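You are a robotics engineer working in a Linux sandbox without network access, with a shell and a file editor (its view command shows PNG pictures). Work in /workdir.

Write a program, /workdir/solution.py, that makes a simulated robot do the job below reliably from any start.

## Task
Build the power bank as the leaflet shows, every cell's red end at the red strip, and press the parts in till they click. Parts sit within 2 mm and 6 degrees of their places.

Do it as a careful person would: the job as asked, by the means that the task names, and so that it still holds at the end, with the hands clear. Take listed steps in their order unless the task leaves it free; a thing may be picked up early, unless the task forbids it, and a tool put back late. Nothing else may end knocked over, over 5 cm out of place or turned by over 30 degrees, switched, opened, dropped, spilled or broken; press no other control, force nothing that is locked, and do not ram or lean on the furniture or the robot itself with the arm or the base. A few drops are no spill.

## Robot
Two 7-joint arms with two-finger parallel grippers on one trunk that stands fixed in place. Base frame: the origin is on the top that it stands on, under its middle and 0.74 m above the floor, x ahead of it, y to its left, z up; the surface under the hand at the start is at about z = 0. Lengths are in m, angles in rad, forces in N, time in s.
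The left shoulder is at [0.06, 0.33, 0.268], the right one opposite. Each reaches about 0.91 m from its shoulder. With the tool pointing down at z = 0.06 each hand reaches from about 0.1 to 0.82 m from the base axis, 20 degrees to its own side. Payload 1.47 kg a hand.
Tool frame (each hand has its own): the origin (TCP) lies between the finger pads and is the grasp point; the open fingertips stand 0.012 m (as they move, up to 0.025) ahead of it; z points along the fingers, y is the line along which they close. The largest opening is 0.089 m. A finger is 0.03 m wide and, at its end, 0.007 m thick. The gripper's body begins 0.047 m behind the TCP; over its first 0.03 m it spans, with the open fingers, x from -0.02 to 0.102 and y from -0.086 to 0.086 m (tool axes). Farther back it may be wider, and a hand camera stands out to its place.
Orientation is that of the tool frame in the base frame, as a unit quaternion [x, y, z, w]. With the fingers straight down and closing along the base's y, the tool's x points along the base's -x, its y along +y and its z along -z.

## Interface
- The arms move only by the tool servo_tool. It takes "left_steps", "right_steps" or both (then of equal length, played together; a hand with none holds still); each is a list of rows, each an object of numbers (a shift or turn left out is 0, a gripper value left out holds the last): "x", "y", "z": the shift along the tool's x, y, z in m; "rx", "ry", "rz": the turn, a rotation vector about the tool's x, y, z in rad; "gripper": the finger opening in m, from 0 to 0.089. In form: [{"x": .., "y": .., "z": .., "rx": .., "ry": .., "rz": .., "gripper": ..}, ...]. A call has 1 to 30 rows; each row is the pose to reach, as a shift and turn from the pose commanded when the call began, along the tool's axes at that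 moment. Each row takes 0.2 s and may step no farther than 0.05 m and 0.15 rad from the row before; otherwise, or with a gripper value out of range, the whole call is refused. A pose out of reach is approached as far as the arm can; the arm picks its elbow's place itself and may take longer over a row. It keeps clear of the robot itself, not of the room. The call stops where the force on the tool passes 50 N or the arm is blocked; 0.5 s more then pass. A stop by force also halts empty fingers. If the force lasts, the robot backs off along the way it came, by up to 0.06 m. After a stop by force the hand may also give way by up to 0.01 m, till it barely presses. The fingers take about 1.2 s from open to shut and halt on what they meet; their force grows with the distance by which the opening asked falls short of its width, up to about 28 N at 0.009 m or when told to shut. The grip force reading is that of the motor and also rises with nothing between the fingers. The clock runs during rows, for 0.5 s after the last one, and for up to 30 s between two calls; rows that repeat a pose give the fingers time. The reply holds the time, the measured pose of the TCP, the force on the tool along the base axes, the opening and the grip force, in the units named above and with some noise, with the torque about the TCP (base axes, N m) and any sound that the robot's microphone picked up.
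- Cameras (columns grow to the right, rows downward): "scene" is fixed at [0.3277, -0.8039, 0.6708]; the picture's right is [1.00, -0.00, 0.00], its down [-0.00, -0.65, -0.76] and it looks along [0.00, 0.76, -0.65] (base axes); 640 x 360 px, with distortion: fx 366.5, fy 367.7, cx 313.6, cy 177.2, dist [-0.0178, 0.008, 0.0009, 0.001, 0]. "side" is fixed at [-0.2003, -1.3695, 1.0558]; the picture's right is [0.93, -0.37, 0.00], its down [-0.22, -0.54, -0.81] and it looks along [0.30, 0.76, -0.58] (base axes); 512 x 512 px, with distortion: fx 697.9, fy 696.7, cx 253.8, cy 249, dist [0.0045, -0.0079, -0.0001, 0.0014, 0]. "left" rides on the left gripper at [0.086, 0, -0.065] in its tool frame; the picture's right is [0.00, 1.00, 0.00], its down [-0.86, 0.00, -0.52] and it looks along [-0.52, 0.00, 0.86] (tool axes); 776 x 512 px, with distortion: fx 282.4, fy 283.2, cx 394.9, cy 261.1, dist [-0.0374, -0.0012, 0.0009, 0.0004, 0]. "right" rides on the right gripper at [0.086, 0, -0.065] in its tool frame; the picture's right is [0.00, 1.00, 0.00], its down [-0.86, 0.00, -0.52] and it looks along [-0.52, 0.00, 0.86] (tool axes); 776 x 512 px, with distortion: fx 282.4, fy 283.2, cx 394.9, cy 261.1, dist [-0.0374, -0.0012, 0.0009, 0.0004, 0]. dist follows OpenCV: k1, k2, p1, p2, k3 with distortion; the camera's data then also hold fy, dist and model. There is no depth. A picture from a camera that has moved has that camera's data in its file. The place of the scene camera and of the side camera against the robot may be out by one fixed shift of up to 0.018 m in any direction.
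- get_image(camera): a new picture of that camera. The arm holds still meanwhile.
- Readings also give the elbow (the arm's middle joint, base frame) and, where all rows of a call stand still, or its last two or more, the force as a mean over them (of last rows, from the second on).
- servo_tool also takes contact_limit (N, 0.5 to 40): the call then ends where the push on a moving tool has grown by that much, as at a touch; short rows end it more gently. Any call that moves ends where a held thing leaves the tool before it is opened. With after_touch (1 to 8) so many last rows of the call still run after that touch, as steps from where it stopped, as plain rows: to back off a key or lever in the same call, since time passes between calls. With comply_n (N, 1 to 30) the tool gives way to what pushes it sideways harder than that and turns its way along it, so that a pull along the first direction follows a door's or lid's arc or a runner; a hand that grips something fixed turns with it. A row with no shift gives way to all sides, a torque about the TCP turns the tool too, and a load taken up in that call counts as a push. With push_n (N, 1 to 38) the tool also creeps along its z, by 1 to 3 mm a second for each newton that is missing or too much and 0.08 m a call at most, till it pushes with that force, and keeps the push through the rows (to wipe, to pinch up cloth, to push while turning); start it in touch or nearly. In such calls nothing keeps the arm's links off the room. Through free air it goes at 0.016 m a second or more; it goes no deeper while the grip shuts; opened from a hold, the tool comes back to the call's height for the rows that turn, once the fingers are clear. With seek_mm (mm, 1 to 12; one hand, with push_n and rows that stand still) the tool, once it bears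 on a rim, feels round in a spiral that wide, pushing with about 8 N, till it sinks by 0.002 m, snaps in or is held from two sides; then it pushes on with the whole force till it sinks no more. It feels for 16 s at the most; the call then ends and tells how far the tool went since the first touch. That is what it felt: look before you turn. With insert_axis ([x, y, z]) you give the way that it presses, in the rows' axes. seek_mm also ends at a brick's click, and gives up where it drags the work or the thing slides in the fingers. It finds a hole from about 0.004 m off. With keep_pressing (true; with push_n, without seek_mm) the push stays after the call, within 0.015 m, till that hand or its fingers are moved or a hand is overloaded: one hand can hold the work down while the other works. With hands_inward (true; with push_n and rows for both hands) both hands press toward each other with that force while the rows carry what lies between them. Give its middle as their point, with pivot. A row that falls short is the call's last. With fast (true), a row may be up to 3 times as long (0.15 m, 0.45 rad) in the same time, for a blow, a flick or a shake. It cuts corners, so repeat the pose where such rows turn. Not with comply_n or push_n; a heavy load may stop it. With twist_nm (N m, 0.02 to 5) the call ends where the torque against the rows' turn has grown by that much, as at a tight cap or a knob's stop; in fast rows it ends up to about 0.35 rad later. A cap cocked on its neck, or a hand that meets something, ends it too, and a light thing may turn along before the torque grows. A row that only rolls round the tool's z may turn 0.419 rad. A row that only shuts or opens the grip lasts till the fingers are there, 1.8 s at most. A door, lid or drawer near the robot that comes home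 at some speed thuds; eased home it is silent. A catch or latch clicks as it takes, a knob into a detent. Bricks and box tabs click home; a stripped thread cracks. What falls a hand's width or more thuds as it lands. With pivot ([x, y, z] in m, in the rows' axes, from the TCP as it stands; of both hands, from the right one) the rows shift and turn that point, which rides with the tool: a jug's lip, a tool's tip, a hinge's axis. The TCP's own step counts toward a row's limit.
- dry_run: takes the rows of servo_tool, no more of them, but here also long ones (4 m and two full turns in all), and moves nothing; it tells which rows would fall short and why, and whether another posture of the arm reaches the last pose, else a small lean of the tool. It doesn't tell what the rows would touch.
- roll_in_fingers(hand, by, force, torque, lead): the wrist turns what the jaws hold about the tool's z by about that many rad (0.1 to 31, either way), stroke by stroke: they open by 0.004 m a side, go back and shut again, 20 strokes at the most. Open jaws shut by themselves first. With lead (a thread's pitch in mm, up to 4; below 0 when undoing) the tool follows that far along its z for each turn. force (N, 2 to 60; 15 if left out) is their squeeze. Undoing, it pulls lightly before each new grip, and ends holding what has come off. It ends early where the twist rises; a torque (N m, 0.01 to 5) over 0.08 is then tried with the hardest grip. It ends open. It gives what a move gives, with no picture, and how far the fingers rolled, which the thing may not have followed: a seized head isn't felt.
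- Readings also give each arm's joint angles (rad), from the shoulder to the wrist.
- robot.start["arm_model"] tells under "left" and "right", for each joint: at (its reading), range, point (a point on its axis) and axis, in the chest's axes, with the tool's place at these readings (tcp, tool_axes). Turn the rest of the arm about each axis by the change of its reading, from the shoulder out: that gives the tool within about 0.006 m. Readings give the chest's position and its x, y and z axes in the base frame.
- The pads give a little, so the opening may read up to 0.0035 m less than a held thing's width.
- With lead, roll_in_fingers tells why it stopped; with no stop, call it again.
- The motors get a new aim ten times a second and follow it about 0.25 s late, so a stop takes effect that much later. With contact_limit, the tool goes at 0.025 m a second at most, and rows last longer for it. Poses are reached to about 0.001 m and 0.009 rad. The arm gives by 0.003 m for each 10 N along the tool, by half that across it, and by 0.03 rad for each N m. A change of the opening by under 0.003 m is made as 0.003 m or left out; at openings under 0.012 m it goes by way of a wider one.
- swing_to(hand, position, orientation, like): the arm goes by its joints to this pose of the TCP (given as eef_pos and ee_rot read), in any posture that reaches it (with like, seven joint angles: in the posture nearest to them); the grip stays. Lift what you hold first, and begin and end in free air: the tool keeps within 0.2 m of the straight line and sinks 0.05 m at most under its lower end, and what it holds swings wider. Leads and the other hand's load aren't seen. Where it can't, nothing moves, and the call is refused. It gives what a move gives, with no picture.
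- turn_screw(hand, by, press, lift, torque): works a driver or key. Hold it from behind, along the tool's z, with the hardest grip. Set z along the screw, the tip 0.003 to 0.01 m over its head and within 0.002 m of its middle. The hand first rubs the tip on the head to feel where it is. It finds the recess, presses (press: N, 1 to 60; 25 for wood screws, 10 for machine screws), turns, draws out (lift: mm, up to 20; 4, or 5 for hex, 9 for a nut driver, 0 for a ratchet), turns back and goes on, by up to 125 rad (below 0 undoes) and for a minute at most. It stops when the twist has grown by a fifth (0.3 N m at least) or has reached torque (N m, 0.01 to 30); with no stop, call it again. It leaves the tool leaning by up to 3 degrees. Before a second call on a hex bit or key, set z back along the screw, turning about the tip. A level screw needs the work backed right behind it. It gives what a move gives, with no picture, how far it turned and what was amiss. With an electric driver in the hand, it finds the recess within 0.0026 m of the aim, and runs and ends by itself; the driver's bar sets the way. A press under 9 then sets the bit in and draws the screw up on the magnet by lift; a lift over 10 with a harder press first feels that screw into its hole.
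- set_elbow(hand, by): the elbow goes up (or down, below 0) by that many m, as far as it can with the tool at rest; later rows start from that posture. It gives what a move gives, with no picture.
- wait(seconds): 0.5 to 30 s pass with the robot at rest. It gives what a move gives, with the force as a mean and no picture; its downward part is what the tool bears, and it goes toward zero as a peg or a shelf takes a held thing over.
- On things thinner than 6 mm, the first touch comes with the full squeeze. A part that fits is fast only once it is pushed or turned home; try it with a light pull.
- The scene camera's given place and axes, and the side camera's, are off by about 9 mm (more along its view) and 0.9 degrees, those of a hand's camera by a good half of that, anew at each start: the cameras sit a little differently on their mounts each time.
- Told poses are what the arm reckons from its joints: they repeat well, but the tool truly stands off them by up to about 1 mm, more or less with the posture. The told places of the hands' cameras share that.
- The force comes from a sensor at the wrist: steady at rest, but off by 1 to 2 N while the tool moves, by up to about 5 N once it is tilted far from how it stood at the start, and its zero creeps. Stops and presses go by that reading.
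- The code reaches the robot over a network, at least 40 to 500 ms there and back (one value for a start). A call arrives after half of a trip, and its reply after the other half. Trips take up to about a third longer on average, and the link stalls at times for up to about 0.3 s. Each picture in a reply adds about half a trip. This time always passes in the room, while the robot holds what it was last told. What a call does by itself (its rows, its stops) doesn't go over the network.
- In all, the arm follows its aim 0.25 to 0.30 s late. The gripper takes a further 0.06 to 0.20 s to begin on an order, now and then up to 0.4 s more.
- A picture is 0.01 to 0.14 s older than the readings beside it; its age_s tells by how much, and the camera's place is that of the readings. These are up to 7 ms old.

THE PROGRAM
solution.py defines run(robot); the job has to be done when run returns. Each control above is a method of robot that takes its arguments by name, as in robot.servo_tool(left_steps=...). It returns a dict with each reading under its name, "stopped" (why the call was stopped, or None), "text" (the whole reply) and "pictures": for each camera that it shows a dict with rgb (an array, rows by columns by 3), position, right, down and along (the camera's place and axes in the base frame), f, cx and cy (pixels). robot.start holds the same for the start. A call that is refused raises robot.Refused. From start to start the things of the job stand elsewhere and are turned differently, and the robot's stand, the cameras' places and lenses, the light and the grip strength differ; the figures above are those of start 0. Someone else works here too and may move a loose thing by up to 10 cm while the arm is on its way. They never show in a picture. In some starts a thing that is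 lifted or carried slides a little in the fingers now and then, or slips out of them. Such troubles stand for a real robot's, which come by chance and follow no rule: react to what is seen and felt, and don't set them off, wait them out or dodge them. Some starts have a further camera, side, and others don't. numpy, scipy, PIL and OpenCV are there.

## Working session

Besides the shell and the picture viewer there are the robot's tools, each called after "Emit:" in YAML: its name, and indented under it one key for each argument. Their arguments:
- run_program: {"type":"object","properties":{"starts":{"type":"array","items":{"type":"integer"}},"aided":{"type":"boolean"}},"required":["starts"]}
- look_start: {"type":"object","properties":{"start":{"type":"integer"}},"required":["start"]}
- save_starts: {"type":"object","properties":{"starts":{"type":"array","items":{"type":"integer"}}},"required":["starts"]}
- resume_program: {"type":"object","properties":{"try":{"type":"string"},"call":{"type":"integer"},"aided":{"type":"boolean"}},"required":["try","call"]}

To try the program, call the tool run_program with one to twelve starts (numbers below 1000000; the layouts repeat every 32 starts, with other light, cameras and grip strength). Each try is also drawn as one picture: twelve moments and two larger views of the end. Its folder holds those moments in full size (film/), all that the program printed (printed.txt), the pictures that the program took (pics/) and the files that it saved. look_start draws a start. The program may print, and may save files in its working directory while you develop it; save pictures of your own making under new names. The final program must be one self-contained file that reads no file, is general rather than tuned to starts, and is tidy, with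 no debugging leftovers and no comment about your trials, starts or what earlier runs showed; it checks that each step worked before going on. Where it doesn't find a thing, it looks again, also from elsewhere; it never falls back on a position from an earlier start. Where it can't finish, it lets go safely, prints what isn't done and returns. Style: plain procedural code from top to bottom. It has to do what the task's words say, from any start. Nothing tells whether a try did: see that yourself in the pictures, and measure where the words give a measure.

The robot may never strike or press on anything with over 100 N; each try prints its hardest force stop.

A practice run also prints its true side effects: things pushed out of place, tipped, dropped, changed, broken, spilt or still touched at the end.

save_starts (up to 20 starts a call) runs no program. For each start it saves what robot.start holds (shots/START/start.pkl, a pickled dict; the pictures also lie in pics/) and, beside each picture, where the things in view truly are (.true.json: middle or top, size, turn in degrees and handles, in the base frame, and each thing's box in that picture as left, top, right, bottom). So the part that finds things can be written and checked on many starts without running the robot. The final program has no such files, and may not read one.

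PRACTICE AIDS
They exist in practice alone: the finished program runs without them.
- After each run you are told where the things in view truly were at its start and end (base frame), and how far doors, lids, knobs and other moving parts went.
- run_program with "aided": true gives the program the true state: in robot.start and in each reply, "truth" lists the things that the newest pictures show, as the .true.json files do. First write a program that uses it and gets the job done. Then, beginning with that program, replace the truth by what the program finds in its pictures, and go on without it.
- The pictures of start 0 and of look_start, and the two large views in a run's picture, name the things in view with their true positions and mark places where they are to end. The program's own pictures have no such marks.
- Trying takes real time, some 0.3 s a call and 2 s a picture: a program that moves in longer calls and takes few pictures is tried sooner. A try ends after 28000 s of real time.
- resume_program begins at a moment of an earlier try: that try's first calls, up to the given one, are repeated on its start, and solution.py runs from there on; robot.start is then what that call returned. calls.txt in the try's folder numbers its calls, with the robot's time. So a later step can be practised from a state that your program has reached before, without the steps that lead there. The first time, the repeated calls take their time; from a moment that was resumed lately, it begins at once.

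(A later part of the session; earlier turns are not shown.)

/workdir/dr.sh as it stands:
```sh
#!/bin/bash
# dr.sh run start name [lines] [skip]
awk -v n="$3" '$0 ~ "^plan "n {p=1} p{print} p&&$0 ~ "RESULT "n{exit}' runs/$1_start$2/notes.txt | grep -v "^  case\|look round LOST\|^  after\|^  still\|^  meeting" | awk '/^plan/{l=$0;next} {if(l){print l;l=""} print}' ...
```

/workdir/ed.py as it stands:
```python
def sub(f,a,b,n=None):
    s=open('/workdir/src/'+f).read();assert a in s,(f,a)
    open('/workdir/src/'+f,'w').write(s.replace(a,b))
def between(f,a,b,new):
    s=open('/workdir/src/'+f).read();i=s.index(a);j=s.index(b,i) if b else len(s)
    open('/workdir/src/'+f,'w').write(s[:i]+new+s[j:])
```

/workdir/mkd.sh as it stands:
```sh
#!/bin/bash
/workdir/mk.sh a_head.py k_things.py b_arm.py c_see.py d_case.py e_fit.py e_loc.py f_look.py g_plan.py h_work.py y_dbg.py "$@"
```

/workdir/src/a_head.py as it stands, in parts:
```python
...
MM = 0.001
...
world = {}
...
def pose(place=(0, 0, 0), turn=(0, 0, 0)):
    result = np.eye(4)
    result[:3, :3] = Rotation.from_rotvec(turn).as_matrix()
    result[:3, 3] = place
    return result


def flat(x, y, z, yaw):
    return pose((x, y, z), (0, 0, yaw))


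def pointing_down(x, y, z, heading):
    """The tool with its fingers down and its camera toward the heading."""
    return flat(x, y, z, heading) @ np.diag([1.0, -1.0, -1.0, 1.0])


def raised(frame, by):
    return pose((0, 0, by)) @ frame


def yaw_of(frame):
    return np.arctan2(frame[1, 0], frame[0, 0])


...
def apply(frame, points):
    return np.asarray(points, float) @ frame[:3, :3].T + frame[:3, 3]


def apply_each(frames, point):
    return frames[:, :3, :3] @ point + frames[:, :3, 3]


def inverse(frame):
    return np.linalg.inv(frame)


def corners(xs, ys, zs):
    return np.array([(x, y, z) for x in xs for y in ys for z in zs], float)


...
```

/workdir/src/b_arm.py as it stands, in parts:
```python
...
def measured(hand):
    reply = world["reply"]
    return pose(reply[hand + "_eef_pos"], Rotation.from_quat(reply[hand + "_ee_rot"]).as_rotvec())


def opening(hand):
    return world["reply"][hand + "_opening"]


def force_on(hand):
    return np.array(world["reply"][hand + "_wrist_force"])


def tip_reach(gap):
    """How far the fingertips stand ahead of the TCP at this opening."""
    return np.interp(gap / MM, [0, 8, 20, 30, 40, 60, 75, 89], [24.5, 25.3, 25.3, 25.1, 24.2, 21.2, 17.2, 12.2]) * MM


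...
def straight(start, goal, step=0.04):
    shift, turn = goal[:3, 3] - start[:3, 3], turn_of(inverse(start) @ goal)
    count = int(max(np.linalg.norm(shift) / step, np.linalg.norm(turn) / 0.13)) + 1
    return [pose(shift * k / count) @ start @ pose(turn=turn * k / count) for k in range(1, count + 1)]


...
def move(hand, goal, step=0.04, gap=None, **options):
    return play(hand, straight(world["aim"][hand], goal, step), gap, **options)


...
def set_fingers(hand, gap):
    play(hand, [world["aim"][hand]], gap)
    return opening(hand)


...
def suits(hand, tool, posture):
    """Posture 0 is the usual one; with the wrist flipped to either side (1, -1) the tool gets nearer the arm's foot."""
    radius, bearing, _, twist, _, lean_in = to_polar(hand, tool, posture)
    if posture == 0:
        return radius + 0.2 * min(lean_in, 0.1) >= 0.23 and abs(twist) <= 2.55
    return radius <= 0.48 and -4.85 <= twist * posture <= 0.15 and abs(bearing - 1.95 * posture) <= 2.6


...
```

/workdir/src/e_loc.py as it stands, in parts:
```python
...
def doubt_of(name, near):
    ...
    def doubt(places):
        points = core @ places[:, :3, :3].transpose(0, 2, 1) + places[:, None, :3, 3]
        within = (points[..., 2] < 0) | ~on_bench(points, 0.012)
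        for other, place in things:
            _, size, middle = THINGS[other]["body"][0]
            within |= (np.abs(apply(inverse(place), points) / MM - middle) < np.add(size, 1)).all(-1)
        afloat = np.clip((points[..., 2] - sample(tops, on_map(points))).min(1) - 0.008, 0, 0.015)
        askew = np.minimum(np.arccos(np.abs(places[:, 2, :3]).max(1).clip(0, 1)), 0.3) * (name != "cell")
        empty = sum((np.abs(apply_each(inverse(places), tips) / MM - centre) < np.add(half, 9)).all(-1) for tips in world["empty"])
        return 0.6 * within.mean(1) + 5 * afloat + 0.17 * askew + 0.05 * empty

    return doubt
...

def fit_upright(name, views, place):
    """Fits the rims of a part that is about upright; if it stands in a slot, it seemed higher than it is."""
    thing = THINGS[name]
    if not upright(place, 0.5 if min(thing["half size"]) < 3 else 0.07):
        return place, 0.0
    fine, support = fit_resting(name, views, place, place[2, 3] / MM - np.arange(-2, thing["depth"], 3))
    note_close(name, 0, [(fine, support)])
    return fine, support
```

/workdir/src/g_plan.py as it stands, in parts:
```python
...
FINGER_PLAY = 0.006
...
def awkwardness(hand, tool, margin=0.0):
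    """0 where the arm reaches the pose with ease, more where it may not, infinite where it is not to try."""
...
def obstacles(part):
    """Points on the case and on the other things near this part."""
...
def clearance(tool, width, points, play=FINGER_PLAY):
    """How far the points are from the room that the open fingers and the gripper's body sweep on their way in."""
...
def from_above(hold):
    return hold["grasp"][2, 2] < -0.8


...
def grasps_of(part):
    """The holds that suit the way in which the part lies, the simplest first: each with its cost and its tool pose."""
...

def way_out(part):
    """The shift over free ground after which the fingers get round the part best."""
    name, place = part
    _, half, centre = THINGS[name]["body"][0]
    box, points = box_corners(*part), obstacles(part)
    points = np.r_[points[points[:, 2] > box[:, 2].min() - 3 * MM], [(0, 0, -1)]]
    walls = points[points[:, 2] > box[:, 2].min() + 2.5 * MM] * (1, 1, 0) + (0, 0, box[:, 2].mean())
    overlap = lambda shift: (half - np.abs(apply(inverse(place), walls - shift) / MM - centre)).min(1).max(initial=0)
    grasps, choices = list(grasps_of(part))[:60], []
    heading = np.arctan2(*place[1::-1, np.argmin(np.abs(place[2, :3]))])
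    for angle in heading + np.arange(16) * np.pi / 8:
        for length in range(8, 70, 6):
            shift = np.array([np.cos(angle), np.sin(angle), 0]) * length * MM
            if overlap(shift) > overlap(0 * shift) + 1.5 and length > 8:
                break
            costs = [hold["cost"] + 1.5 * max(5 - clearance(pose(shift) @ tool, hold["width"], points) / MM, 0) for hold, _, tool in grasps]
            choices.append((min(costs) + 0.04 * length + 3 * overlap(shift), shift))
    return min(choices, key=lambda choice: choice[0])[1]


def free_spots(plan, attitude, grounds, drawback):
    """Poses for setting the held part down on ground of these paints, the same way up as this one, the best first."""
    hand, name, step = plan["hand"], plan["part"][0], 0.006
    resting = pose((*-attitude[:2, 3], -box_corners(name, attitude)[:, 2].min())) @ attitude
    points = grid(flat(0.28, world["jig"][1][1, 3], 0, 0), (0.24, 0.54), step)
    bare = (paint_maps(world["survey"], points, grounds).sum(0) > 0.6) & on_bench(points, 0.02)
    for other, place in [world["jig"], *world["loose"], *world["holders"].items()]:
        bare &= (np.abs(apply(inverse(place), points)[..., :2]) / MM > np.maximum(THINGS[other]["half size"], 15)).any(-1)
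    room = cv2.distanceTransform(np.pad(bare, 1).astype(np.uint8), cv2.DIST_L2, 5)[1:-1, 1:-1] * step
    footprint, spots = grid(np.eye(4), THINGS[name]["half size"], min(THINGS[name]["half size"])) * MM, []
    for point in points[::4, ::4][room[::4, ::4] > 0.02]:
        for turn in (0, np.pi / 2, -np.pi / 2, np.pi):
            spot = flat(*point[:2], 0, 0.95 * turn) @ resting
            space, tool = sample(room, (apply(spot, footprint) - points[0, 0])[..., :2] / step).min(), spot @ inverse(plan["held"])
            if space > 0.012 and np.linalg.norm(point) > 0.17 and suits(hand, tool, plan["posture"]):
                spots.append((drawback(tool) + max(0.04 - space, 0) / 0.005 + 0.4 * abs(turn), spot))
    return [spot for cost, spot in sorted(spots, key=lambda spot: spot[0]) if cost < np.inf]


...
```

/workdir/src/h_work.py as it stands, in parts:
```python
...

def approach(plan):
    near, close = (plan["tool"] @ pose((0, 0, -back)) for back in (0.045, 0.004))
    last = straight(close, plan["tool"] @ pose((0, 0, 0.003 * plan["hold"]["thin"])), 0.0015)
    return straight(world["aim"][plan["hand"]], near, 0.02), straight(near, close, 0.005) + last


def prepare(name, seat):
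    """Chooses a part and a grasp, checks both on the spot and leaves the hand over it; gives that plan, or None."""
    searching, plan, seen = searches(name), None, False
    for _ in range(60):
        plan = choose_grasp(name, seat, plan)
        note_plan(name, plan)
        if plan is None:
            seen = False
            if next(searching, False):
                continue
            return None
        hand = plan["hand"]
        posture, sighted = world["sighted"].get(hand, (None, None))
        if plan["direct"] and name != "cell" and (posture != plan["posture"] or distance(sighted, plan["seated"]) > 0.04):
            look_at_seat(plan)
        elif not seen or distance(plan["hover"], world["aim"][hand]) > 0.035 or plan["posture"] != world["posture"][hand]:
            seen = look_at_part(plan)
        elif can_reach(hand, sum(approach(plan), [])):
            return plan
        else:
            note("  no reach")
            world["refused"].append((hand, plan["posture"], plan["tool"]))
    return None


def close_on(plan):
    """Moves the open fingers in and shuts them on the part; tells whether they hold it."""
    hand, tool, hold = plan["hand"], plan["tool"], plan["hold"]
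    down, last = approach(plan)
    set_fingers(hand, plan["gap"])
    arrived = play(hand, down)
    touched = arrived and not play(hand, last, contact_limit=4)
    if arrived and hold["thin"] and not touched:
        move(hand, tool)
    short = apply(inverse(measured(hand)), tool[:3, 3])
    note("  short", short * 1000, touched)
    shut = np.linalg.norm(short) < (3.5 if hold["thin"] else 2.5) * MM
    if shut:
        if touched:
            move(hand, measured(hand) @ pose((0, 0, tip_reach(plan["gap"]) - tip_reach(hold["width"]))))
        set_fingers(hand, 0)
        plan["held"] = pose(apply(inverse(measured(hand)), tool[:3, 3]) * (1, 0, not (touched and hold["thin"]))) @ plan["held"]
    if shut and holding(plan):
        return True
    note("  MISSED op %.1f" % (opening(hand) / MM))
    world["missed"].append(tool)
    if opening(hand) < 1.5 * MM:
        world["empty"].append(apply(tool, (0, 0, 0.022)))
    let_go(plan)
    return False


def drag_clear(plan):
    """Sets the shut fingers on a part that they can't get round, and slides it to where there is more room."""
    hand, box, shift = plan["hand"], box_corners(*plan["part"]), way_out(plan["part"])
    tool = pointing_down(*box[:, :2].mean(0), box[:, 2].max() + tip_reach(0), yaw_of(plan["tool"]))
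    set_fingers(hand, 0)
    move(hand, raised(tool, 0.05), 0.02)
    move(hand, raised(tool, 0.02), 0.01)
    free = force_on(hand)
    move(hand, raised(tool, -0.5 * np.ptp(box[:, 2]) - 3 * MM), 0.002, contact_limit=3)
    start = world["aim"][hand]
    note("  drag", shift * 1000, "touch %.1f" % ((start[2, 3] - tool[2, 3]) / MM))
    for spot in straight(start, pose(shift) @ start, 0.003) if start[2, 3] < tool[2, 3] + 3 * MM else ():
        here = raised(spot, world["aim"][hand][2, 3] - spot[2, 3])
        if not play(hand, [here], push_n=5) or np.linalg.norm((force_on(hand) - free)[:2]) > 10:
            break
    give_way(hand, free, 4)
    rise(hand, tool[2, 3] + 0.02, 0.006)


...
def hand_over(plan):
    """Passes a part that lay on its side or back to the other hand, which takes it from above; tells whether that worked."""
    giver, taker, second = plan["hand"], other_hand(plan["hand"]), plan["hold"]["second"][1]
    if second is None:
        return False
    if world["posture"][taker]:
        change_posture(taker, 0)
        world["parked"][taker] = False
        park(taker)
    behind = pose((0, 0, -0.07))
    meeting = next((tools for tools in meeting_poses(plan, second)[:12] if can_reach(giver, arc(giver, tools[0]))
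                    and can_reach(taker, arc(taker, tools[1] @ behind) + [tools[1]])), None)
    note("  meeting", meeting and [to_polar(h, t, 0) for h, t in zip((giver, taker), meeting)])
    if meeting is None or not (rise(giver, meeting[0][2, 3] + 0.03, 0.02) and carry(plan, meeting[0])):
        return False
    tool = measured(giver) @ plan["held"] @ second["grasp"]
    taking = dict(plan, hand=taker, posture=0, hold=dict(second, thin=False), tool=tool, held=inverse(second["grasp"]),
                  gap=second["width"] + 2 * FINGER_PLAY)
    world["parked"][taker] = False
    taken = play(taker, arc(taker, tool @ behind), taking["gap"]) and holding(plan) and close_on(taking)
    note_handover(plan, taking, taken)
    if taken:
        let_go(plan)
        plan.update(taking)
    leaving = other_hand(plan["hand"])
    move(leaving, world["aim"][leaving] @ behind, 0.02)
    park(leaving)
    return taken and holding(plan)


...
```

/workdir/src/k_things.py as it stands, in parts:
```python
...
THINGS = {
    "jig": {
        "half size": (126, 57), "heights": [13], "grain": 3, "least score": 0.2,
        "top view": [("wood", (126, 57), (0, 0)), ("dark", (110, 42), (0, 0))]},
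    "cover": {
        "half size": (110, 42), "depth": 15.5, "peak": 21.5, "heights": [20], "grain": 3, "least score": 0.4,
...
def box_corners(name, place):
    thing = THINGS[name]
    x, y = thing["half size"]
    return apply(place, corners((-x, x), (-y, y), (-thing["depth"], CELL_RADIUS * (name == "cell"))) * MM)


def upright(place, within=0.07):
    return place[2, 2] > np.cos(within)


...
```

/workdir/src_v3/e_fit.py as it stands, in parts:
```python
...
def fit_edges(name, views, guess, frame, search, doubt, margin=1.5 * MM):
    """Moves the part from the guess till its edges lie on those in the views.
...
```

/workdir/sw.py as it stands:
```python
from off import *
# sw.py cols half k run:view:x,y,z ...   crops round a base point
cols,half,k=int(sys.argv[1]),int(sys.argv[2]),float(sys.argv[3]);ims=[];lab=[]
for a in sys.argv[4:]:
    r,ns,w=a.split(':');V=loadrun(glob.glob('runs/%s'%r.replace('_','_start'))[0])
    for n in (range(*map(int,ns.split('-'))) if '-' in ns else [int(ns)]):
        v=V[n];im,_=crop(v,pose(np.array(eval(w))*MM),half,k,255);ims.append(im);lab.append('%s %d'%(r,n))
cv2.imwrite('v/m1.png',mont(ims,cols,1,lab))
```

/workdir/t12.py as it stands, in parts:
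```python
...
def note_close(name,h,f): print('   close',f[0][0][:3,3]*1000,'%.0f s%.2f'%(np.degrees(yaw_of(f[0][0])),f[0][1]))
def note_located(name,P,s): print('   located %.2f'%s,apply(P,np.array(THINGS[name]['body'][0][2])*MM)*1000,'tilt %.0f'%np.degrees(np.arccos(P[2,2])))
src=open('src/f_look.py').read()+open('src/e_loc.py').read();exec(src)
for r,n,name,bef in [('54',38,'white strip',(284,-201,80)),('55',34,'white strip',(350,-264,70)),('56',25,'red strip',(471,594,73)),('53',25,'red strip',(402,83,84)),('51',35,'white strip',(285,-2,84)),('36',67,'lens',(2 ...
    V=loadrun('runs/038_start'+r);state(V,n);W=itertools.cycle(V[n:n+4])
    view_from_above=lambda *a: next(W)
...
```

View /workdir/v/m1.png

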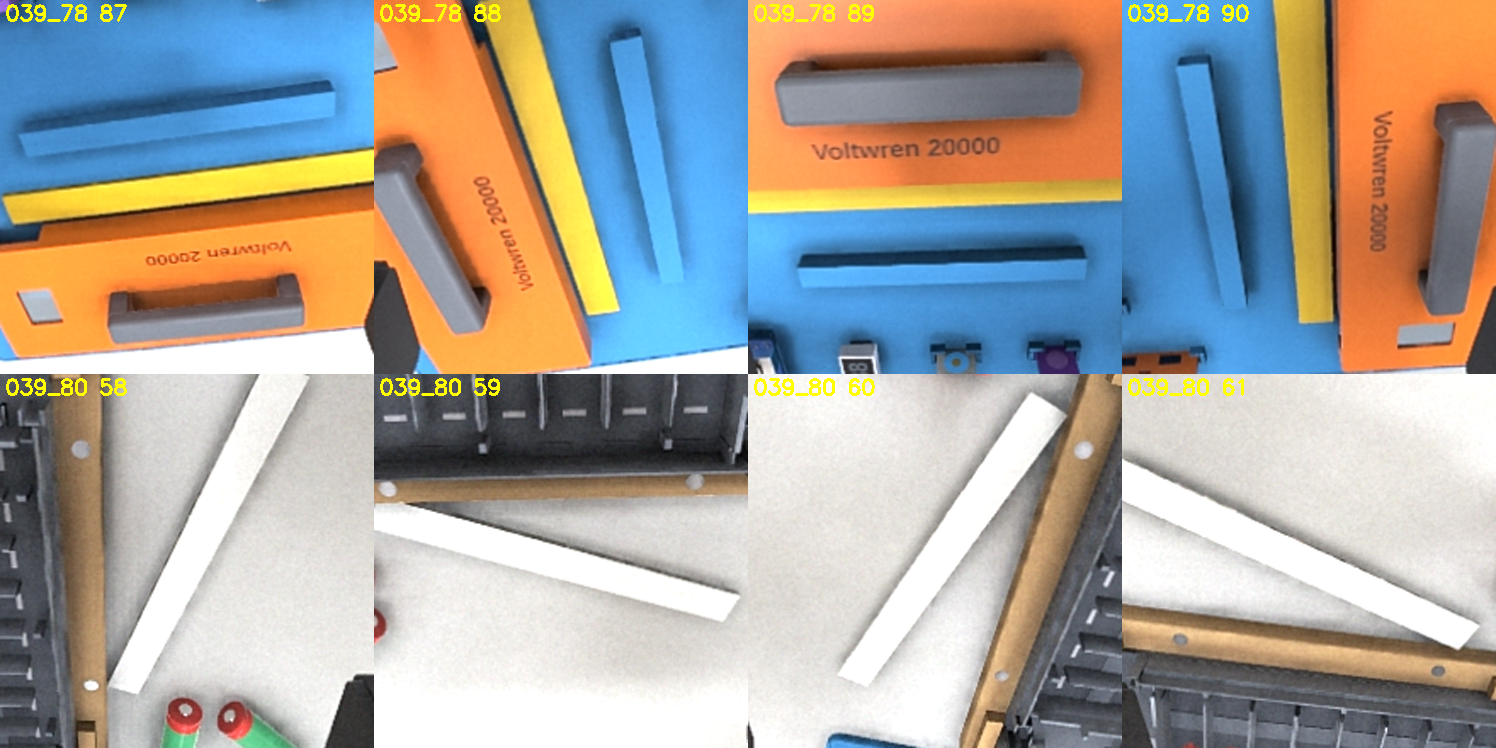

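```bash
cd /workdir && export OMP_NUM_THREADS=1; python3 sw.py 4 60 3 039_88:87-91:324,144,11; awk '/ mv (55[0-9]) /' runs/039_start88/log.txt | cut -c1-150;  ./dr.sh 039 88 "red strip" 40 5 | grep -v "^ loc\|close"; ./dr.sh 039 85 "white strip" 50 5 | grep -v "close"
```

```text
 mv 551 l t1178 at [323.   95.3 112.8] miss [ 0.5  0.7 -0.2  3.6  1.5 -0.7] F [0.3 1.4 0.6] op 30.8    q 0.7 -0.0 0.2 2.4 -0.3 1.0 -0.1
 mv 552 l t1180 at [324.7 108.6  75.1] miss [-0.4  0.2 -0.5  0.7 -1.2  2.9] F [0.1 1.3 0.5] op 30.8    q 0.7 0.0 0.1 2.5 -0.4 0.9 -0.1
 mv 553 l t1184 at [328.5 124.3  31.8] miss [ 0.3 -0.6  1.2 -2.2 -1.4  1.1] F [0.4 1.1 1. ] op 30.8 {'contact_limit': 4} STOP  q 0.7 0.1 0.1 2.5 -0.5 
 mv 554 l t1185 at [328.5 124.2  31.8] miss [ 0.  -0.  -0.3  0.   0.  -0. ] F [0.4 1.3 1. ] op 30.8    q 0.7 0.1 0.1 2.5 -0.5 0.7 0.0
 mv 555 l t1187 at [328.6 124.1  31.9] miss [ 0.1 -0.1 -0.1  0.   0.  -0. ] F [0.2 0.6 1. ] op 0.0    q 0.7 0.1 0.1 2.5 -0.5 0.7 0.0
 mv 556 l t1188 at [328.5 124.2  31.8] miss [-0.   0.  -0.2  0.   0.  -0. ] F [0.3 1.1 0.5] op 30.8    q 0.7 0.1 0.1 2.5 -0.5 0.7 0.0
 mv 557 l t1190 at [325.8 111.7  65.1] miss [-0.4 -0.5  0.3  0.   0.  -0. ] F [0.1 1.3 0.3] op 30.8    q 0.7 0.0 0.1 2.5 -0.4 0.8 -0.0
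 mv 558 l t1192 at [325.8 112.1 109.4] miss [-0.3 -0.  -0.6  0.   0.   0. ] F [0.3 1.3 0.4] op 30.8    q 0.7 -0.1 0.1 2.5 -0.3 1.0 -0.1
DROPPED red strip u 1.4 [356.1 299.2 102.5]
plan 117 t255 left cost 35.8 w17 room -3.7 gap 21 p1 FETCH z0.0 [360.2 299.1 31.7] r295 tw1.5
 no reach
plan 125 t283 left cost 35.8 w17 room -3.7 gap 21 p-1 FETCH z0.0 [360.2 299.1 31.7] r295 tw1.5
 drag [44. -0.1 0. ] touch -0.3
plan 165 t363 left cost 26.5 w17 room -1.8 gap 21 p0 FETCH z0.0 [399.6 298.6 0.8] r341 tw1.3
 short [-0.3 -0.2 9.9] True
 MISSED op 20.8
plan 188 t411 left cost 26.9 w17 room -1.4 gap 21 p0 FETCH z0.0 [399.7 298.7 0.9] r342 tw1.3
 drag [18.1 -8.6 0. ] touch 0.6
plan 218 t469 left cost 10.8 w17 room 11.8 gap 29 p0 FETCH z0.0 [419. 289.8 0.9] r354 tw1.5
 short [-0.2 -0.1 -1.3] True
 short [ 0.3 0.3 -0. ] False
 handover True op 0.0168 0.004 F [ 0.2 -0.6 -1.1] [ 0. -0.3 0.5] call 236
 set down [472. -42.9 35.9]
 placed [471.7 -43.8 17.1]
plan 257 t567 left cost 21.3 w4 room 59.6 gap 16 p0 [471.7 -43.8 17. ] r556 tw-0.8
plan 264 t577 left cost 20.7 w4 room 59.8 gap 16 p0 [471.8 -44.4 16. ] r557 tw-0.8
 short [-0.1 0.1 0.3] False
 held [ 0. 0.2 0.7 -0. 0.2 -0.1] s1.00 op 4.0 true [1.3 0.3 1.7] 0 tilt 1
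 in above -0.3 [ 0.4 0.3 4.5 -0.2] [0.2 0.8 0.1] call 275
 press red strip True proud 0.0
 push 10 0 56.0
RESULT red strip True call 285 t613
DROPPED white strip u 1.6 [ 285.7 -203.1 100.4]
 loc s0.75 [ 285.4 -203.9 39.3] yaw -91 tilt 3 true [ 285., -203., 30.]), -90.0, 4) view 30
plan 153 t243 right cost 0.2 w4 room 11.7 gap 16 p0 [ 285.8 -204. 47.7] r258 tw1.1
 short [0.3 0.1 0.4] False
 MISSED op 0.0
 loc s0.70 [ 285.3 -203.7 39.5] yaw -90 tilt 2 true [ 285., -203., 30.]), -90.0, 4) view 36
plan 177 t287 right cost 8.2 w4 room 11.7 gap 16 p0 [ 285.6 -203.9 48. ] r258 tw1.1
 short [ 0.3 -0.1 -0.1] False
 MISSED op 0.0
 loc s0.65 [ 285.3 -203.7 39.2] yaw -91 tilt 3 true [ 285., -203., 30.]), -90.0, 4) view 41
plan 201 t332 right cost 10.2 w4 room 11.9 gap 16 p0 FETCH z-1.0 [ 285.7 -203.7 47.7] r282 tw0.9
 drag [ 5.6 -5.7 0. ] touch -9.6
 loc s0.64 [ 285. -205.8 38.4] yaw -90 tilt 1 true [ 285., -206., 30.]), -90.0, 4) view 46
plan 227 t380 right cost 10.2 w4 room 11.0 gap 16 p0 FETCH z-1.0 [ 285.2 -205.9 46.9] r280 tw0.9
 short [-0.2 0. 0.2] False
 MISSED op 0.0
 loc s0.60 [ 285.1 -205.8 39.8] yaw -90 tilt 2 true [ 285., -206., 30.]), -90.0, 4) view 51
plan white strip None
 loc s0.58 [ 286.8 -201.8 27.1] yaw -88 tilt 2 true [ 285., -206., 30.]), -90.0, 4) view 63
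 loc s0.58 [ 286.2 -198. 26.7] yaw -89 tilt 4 true [ 285., -206., 30.]), -90.0, 4) view 67
plan white strip None
 loc s0.61 [ 283. -203.8 27.1] yaw -90 tilt 163 true [ 285., -206., 30.]), -90.0, 4) view 79
 loc s0.63 [ 286.3 -202.9 27. ] yaw -90 tilt 176 true [ 285., -206., 30.]), -90.0, 4) view 83
plan 353 t650 right cost 9.4 w4 room -1.4 gap 16 p0 [ 285.4 -202.4 35.5] r259 tw1.1
 drag [-26. 0. 0.] touch -2.7
 loc s0.61 [ 283. -206.6 27.3] yaw -91 tilt 176 true [ 285., -205., 30.]), -90.0, 4) view 88
plan white strip None
 loc s0.61 [ 285.7 -201.9 27. ] yaw -89 tilt 176 true [ 285., -205., 30.]), -90.0, 4) view 100
 loc s0.60 [ 285.2 -199.9 26.8] yaw -90 tilt 175 true [ 285., -205., 30.]), -90.0, 4) view 104
plan white strip None
 loc s0.60 [ 282.1 -203.7 27.4] yaw -90 tilt 16 true [ 285., -205., 30.]), -90.0, 4) view 116
 loc s0.61 [ 285.1 -208.7 27.3] yaw -90 tilt 179 true [ 285., -205., 30.]), -90.0, 4) view 120
plan 487 t928 right cost 5.7 w4 room -0.6 gap 16 p0 [ 285.2 -208.4 35.8] r256 tw1.1
 short [ 0.3 -0.5 -0.2] False
 held [-3.1 0. 2.8 0. -2.4 -0.2] s1.00 op 4.2 true [-3.2 -0.2 2.7] 0 tilt 3
 in above 1.6 [-0.1 0.2 9.9 -0.2] [ 0.2 0.1 -0.7] call 498
 in above -0.8 [-0.2 0.6 7.5 -0.2] [ 0.4 -0.4 0.9] call 499
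 press white strip True proud -0.1
```

View /workdir/v/m1.png

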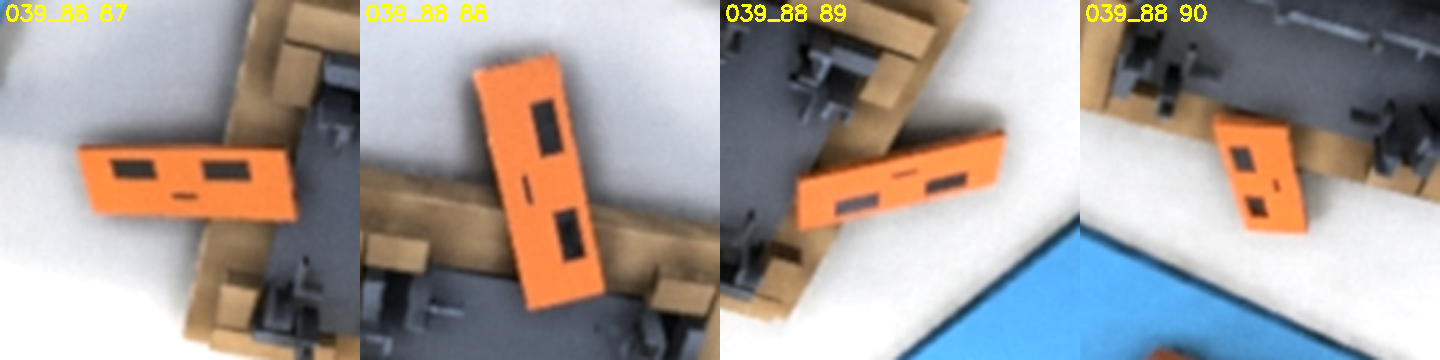

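```bash
cd /workdir && cat > e2.py <<'E'
from ed import *
sub('e_loc.py','''        empty = sum((np.abs(apply_each(inverse(places), tips) / MM - centre) < np.add(half, 9)).all(-1) for tips in world["empty"])
        return 0.6 * within.mean(1) + 5 * afloat + 0.17 * askew + 0.05 * empty
''','''        apart = [np.maximum(np.abs(apply_each(inverse(places), tips) / MM - centre) - half, 0) for tips in world["empty"]]
        empty = sum(np.exp(-np.square(way / 30).sum(1)) for way in apart)
        return 0.6 * within.mean(1) + 5 * afloat + 0.17 * askew + 0.045 * np.minimum(empty, 2)
''')
between('e_loc.py','def fit_upright(',None,'''def fit_upright(name, views, place):
    """Fits the rims of a part that is about upright; if it stands in a slot, it seemed higher than it is."""
    thing = THINGS[name]
    thin, long = np.argsort(thing["half size"])
    if not upright(place, 0.5 if thing["half size"][thin] < 3 else 0.07):
        return place, 0.0
    unrolled = place @ pose(turn=np.eye(3)[long] * np.arctan2(place[2, thin], place[2, 2]) * (long - thin))
    lever = thing["half size"][long]
    search, doubt = np.array([[6 * MM, 6 * MM, 0, 0, 0, 3 / lever], [6 * MM, 6 * MM, 1.5 * MM, 1e-4, 1e-4, 0.2]])
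    search[long], doubt[3 + thin] = max(lever / 5, 6) * MM, 0.015
    guesses = [raised(unrolled, -depth * MM) for depth in range(-2, int(thing["depth"]), 3)]
    fine, support = max((fit_edges(name, views, guess, guess, search, doubt) for guess in guesses), key=lambda fit: fit[1])
    note_close(name, 0, [(fine, support)])
    return flat(*fine[:3, 3], yaw_of(fine)) if upright(fine, 1.5 / lever) else fine, support


''')
between('g_plan.py','def way_out(','def free_spots(','''def footprint_of(part):
    """The frame, on the level of the part's underside, and the half size of the smallest rectangle round it from above."""
    box = box_corners(*part)
    middle, size, angle = cv2.minAreaRect(box[:, :2].astype(np.float32) * 1000)
    return flat(*np.multiply(middle, MM), box[:, 2].min(), np.radians(angle)), np.multiply(size, MM / 2)


def way_out(part):
    """The shift over free ground after which the fingers get round the part best."""
    (frame, half), points = footprint_of(part), obstacles(part)
    points = np.r_[points[points[:, 2] > frame[2, 3] - 3 * MM], [(0, 0, -1)]]
    props, walls = (points[points[:, 2] > height] for height in (frame[2, 3] + 2.5 * MM, box_corners(*part)[:, 2].mean() + 2.5 * MM))
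    overlap = lambda some, shift: (half - np.abs(apply(inverse(frame), some - shift)[:, :2])).min(1).max(initial=0) / MM
    grasps, choices = list(grasps_of(part))[:60], []
    for angle in yaw_of(frame) + np.arange(16) * np.pi / 8:
        for length in range(8, 70, 6):
            shift = np.array([np.cos(angle), np.sin(angle), 0]) * length * MM
            blocked = overlap(walls, shift) - overlap(walls, 0) > 1.5
            costs = [hold["cost"] + 1.5 * max(6 - clearance(pose(shift) @ tool, hold["width"], points) / MM, 0) for hold, _, tool in grasps]
            choices.append((min(costs) + 0.04 * length + 3 * overlap(props, shift) + 50 * blocked, shift))
            if blocked:
                break
    return min(choices, key=lambda choice: choice[0])[1]


def place_to_press(plan):
    """The pose in which the shut fingers bear on the top of the part, as clear of other things as can be."""
    (frame, half), points, choices = footprint_of(plan["part"]), obstacles(plan["part"]), []
    top = box_corners(*plan["part"])[:, 2].max()
    for spot in corners(*[np.linspace(-1, 1, 5) * min(size + 2 * MM, 0.05) for size in half], [top - frame[2, 3] + tip_reach(0)]):
        for turn in (0, np.pi / 2, -np.pi / 2):
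            tool = pointing_down(*apply(frame, spot), yaw_of(plan["tool"]) + turn)
            if suits(plan["hand"], tool, plan["posture"]):
                cost = max(3 - clearance(tool, 0, points, 0) / MM, 0) + 0.5 * np.abs(spot[:2] / half).sum() + 0.3 * abs(turn)
                choices.append((cost + awkwardness(plan["hand"], tool), tool))
    return min(choices, key=lambda choice: choice[0], default=(0, plan["tool"]))[1]


''')
between('h_work.py','def approach(','def prepare(','''def approach(plan):
    """The way down to the grasp, and its last part; on a thin part that goes on till the fingers feel the ground."""
    beyond = plan["hold"]["thin"] * (0.003 if from_above(plan["hold"]) else 0.006)
    near, close, end = (plan["tool"] @ pose((0, 0, ahead)) for ahead in (-0.045, -0.004, beyond))
    return straight(world["aim"][plan["hand"]], near, 0.02), straight(near, close, 0.005) + straight(close, end, 0.0015)


''')
sub('h_work.py','''        move(hand, tool)
    short =''','''        move(hand, tool @ pose((0, 0, 0 if from_above(hold) else 0.003)))
    short =''')
sub('h_work.py','''shut = np.linalg.norm(short) < (3.5 if hold["thin"] else 2.5) * MM''','''shut = np.linalg.norm(np.r_[short[:2], max(short[2], 0)]) < 2.5 * MM''')
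sub('h_work.py','''    if opening(hand) < 1.5 * MM:
        world["empty"]''','''    if opening(hand) < 1.5 * MM and short[2] < MM:
        world["empty"]''')
between('h_work.py','''    hand, box, shift = plan["hand"], box_corners''','''    start = world["aim"][hand]''','''    hand, tool, shift = plan["hand"], place_to_press(plan), way_out(plan["part"])
    if not move(hand, raised(tool, 0.06), 0.02):
        return
    set_fingers(hand, 0)
    move(hand, raised(tool, 0.02), 0.01)
    free = force_on(hand)
    move(hand, raised(tool, -np.ptp(box_corners(*plan["part"])[:, 2]) - 3 * MM), 0.002, contact_limit=3)
''')
between('h_work.py','''    tool = measured(giver) @ plan["held"] @ second["grasp"]''','''    world["parked"][taker] = False
    taken''','''    grasp = second["grasp"] @ pose((0, 0, 0.003 * (plan["part"][0] == "bar")))
    tool = measured(giver) @ plan["held"] @ grasp
    taking = dict(plan, hand=taker, posture=0, hold=dict(second, thin=False), tool=tool, held=inverse(grasp),
                  gap=second["width"] + 2 * FINGER_PLAY)
''')
E
python3 e2.py && ./mkd.sh t_drop.py && python3 undef.py; export OMP_NUM_THREADS=1; sed -i "s/^for r,n,name,bef in .*/for r,n,name,bef in eval(sys.argv[1]):/; s/'runs\/038_start'+r/'runs\/'+r.replace('_','_start')/" t12.py; cat >> t12.py <<'E'
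    T=place_to_press(p);print('   press',T[:3,3]*1000,'%.0f'%np.degrees(yaw_of(T)))
E
python3 t12.py "[('039_85',30,'white strip',(286,-203,84)),('038_56',25,'red strip',(471,594,73)),('039_88',87,'plate',(324,144,20)),('039_78',87,'bar',(297,-569,100)),('038_50',67,'lens',(288,-241,85)),('039_80',58,'white strip',(225,-128,5))]" 2>&1 | grep -v Warn
```

```text
1945 ../solution.py
unused []
  P=world['located'][1];print('   ->',P[:3,3]*1000,'yaw %.0f tilt %.0f'%(np.degrees(yaw_of(P)),np.degrees(np.arccos(P[2,2]))),'seat',seat_under(name,P) is not None,'%.1fs'%(time.time()-t))
039_85 white strip yaw before -90
   located 0.75 [ 285.4 -203.8   39.3] tilt 177
   close [ 284.7 -204.5   31.7] -91 s0.58
   -> [ 285.9 -203.9   47.7] yaw -91 tilt 3 seat False 8.7s
   rough [np.float32(0.7), np.float32(1.0)]
   plan cost 0.2 room 11.7 gap 16 w4 [ 0.   0.  18.9] 0.0s
   out [0.1 8.  0. ] 0.4s
   press [ 285.4 -203.8   72.9] -91
038_56 red strip yaw before -97
   located 0.67 [472.  593.2  13.1] tilt 169
   close [471.  593.1  20.1] -97 s0.99
   -> [471.  593.1  20.1] yaw -97 tilt 0 seat False 8.2s
   rough [np.float32(1.7), 1.0]
   plan cost 5.6 room 0.4 gap 8 w4 [ 0.   0.  18.9] 0.0s
   out [  8.6 -11.    0. ] 0.3s
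   press [471.  593.1  44.6] -97
039_88 plate yaw before -132
   located 0.81 [323.6 144.9  11.3] tilt 77
   -> [332.3 148.2  13.4] yaw -105 tilt 77 seat False 6.4s
   plan cost 20.1 room 4.5 gap 31 w19 [24.5 14.5 -9.5] 0.3s
   out [ -9.1 -24.4   0. ] 0.8s
   press [323.6 144.9  47.6] -66
039_78 bar yaw before -81
   located 0.84 [ 337.  -562.6    5.5] tilt 180
   close [ 336.7 -562.5    6.1] -81 s0.89
   -> [ 336.7 -562.5    6.1] yaw -81 tilt nan seat False 6.7s
   plan cost 44.5 room -8.4 gap 22 w18 [ 0.   0.  21.8] 0.0s
   out [-26.   18.6   0. ] 0.2s
   press [ 336.7 -562.5   30.6] 99
038_50 lens yaw before -87
   located 0.68 [ 273.6 -269.2   10. ] tilt 178
   close [ 273.1 -269.7   19.8] -85 s0.97
   -> [ 273.1 -269.7   19.8] yaw -85 tilt 0 seat False 5.4s
   plan cost 12.2 room 2.5 gap 28 w20 [ 0.   0.  21.8] 0.1s
   out [-7.1 -3.7  0. ] 1.5s
   press [ 273.1 -269.7   44.3] -175
039_80 white strip yaw before -107
   located 0.75 [ 224.2 -129.1    2.6] tilt 80
   -> [ 232.1 -132.     4. ] yaw -110 tilt 80 seat False 6.6s
   rough [1.0, np.float32(0.3)]
   plan cost 15.8 room 11.8 gap 29 w17 [  0.  -24.   -8.5] 0.1s
   out [-12.7  -5.9   0. ] 0.3s
   press [ 224.2 -129.1   30.5] 70
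```

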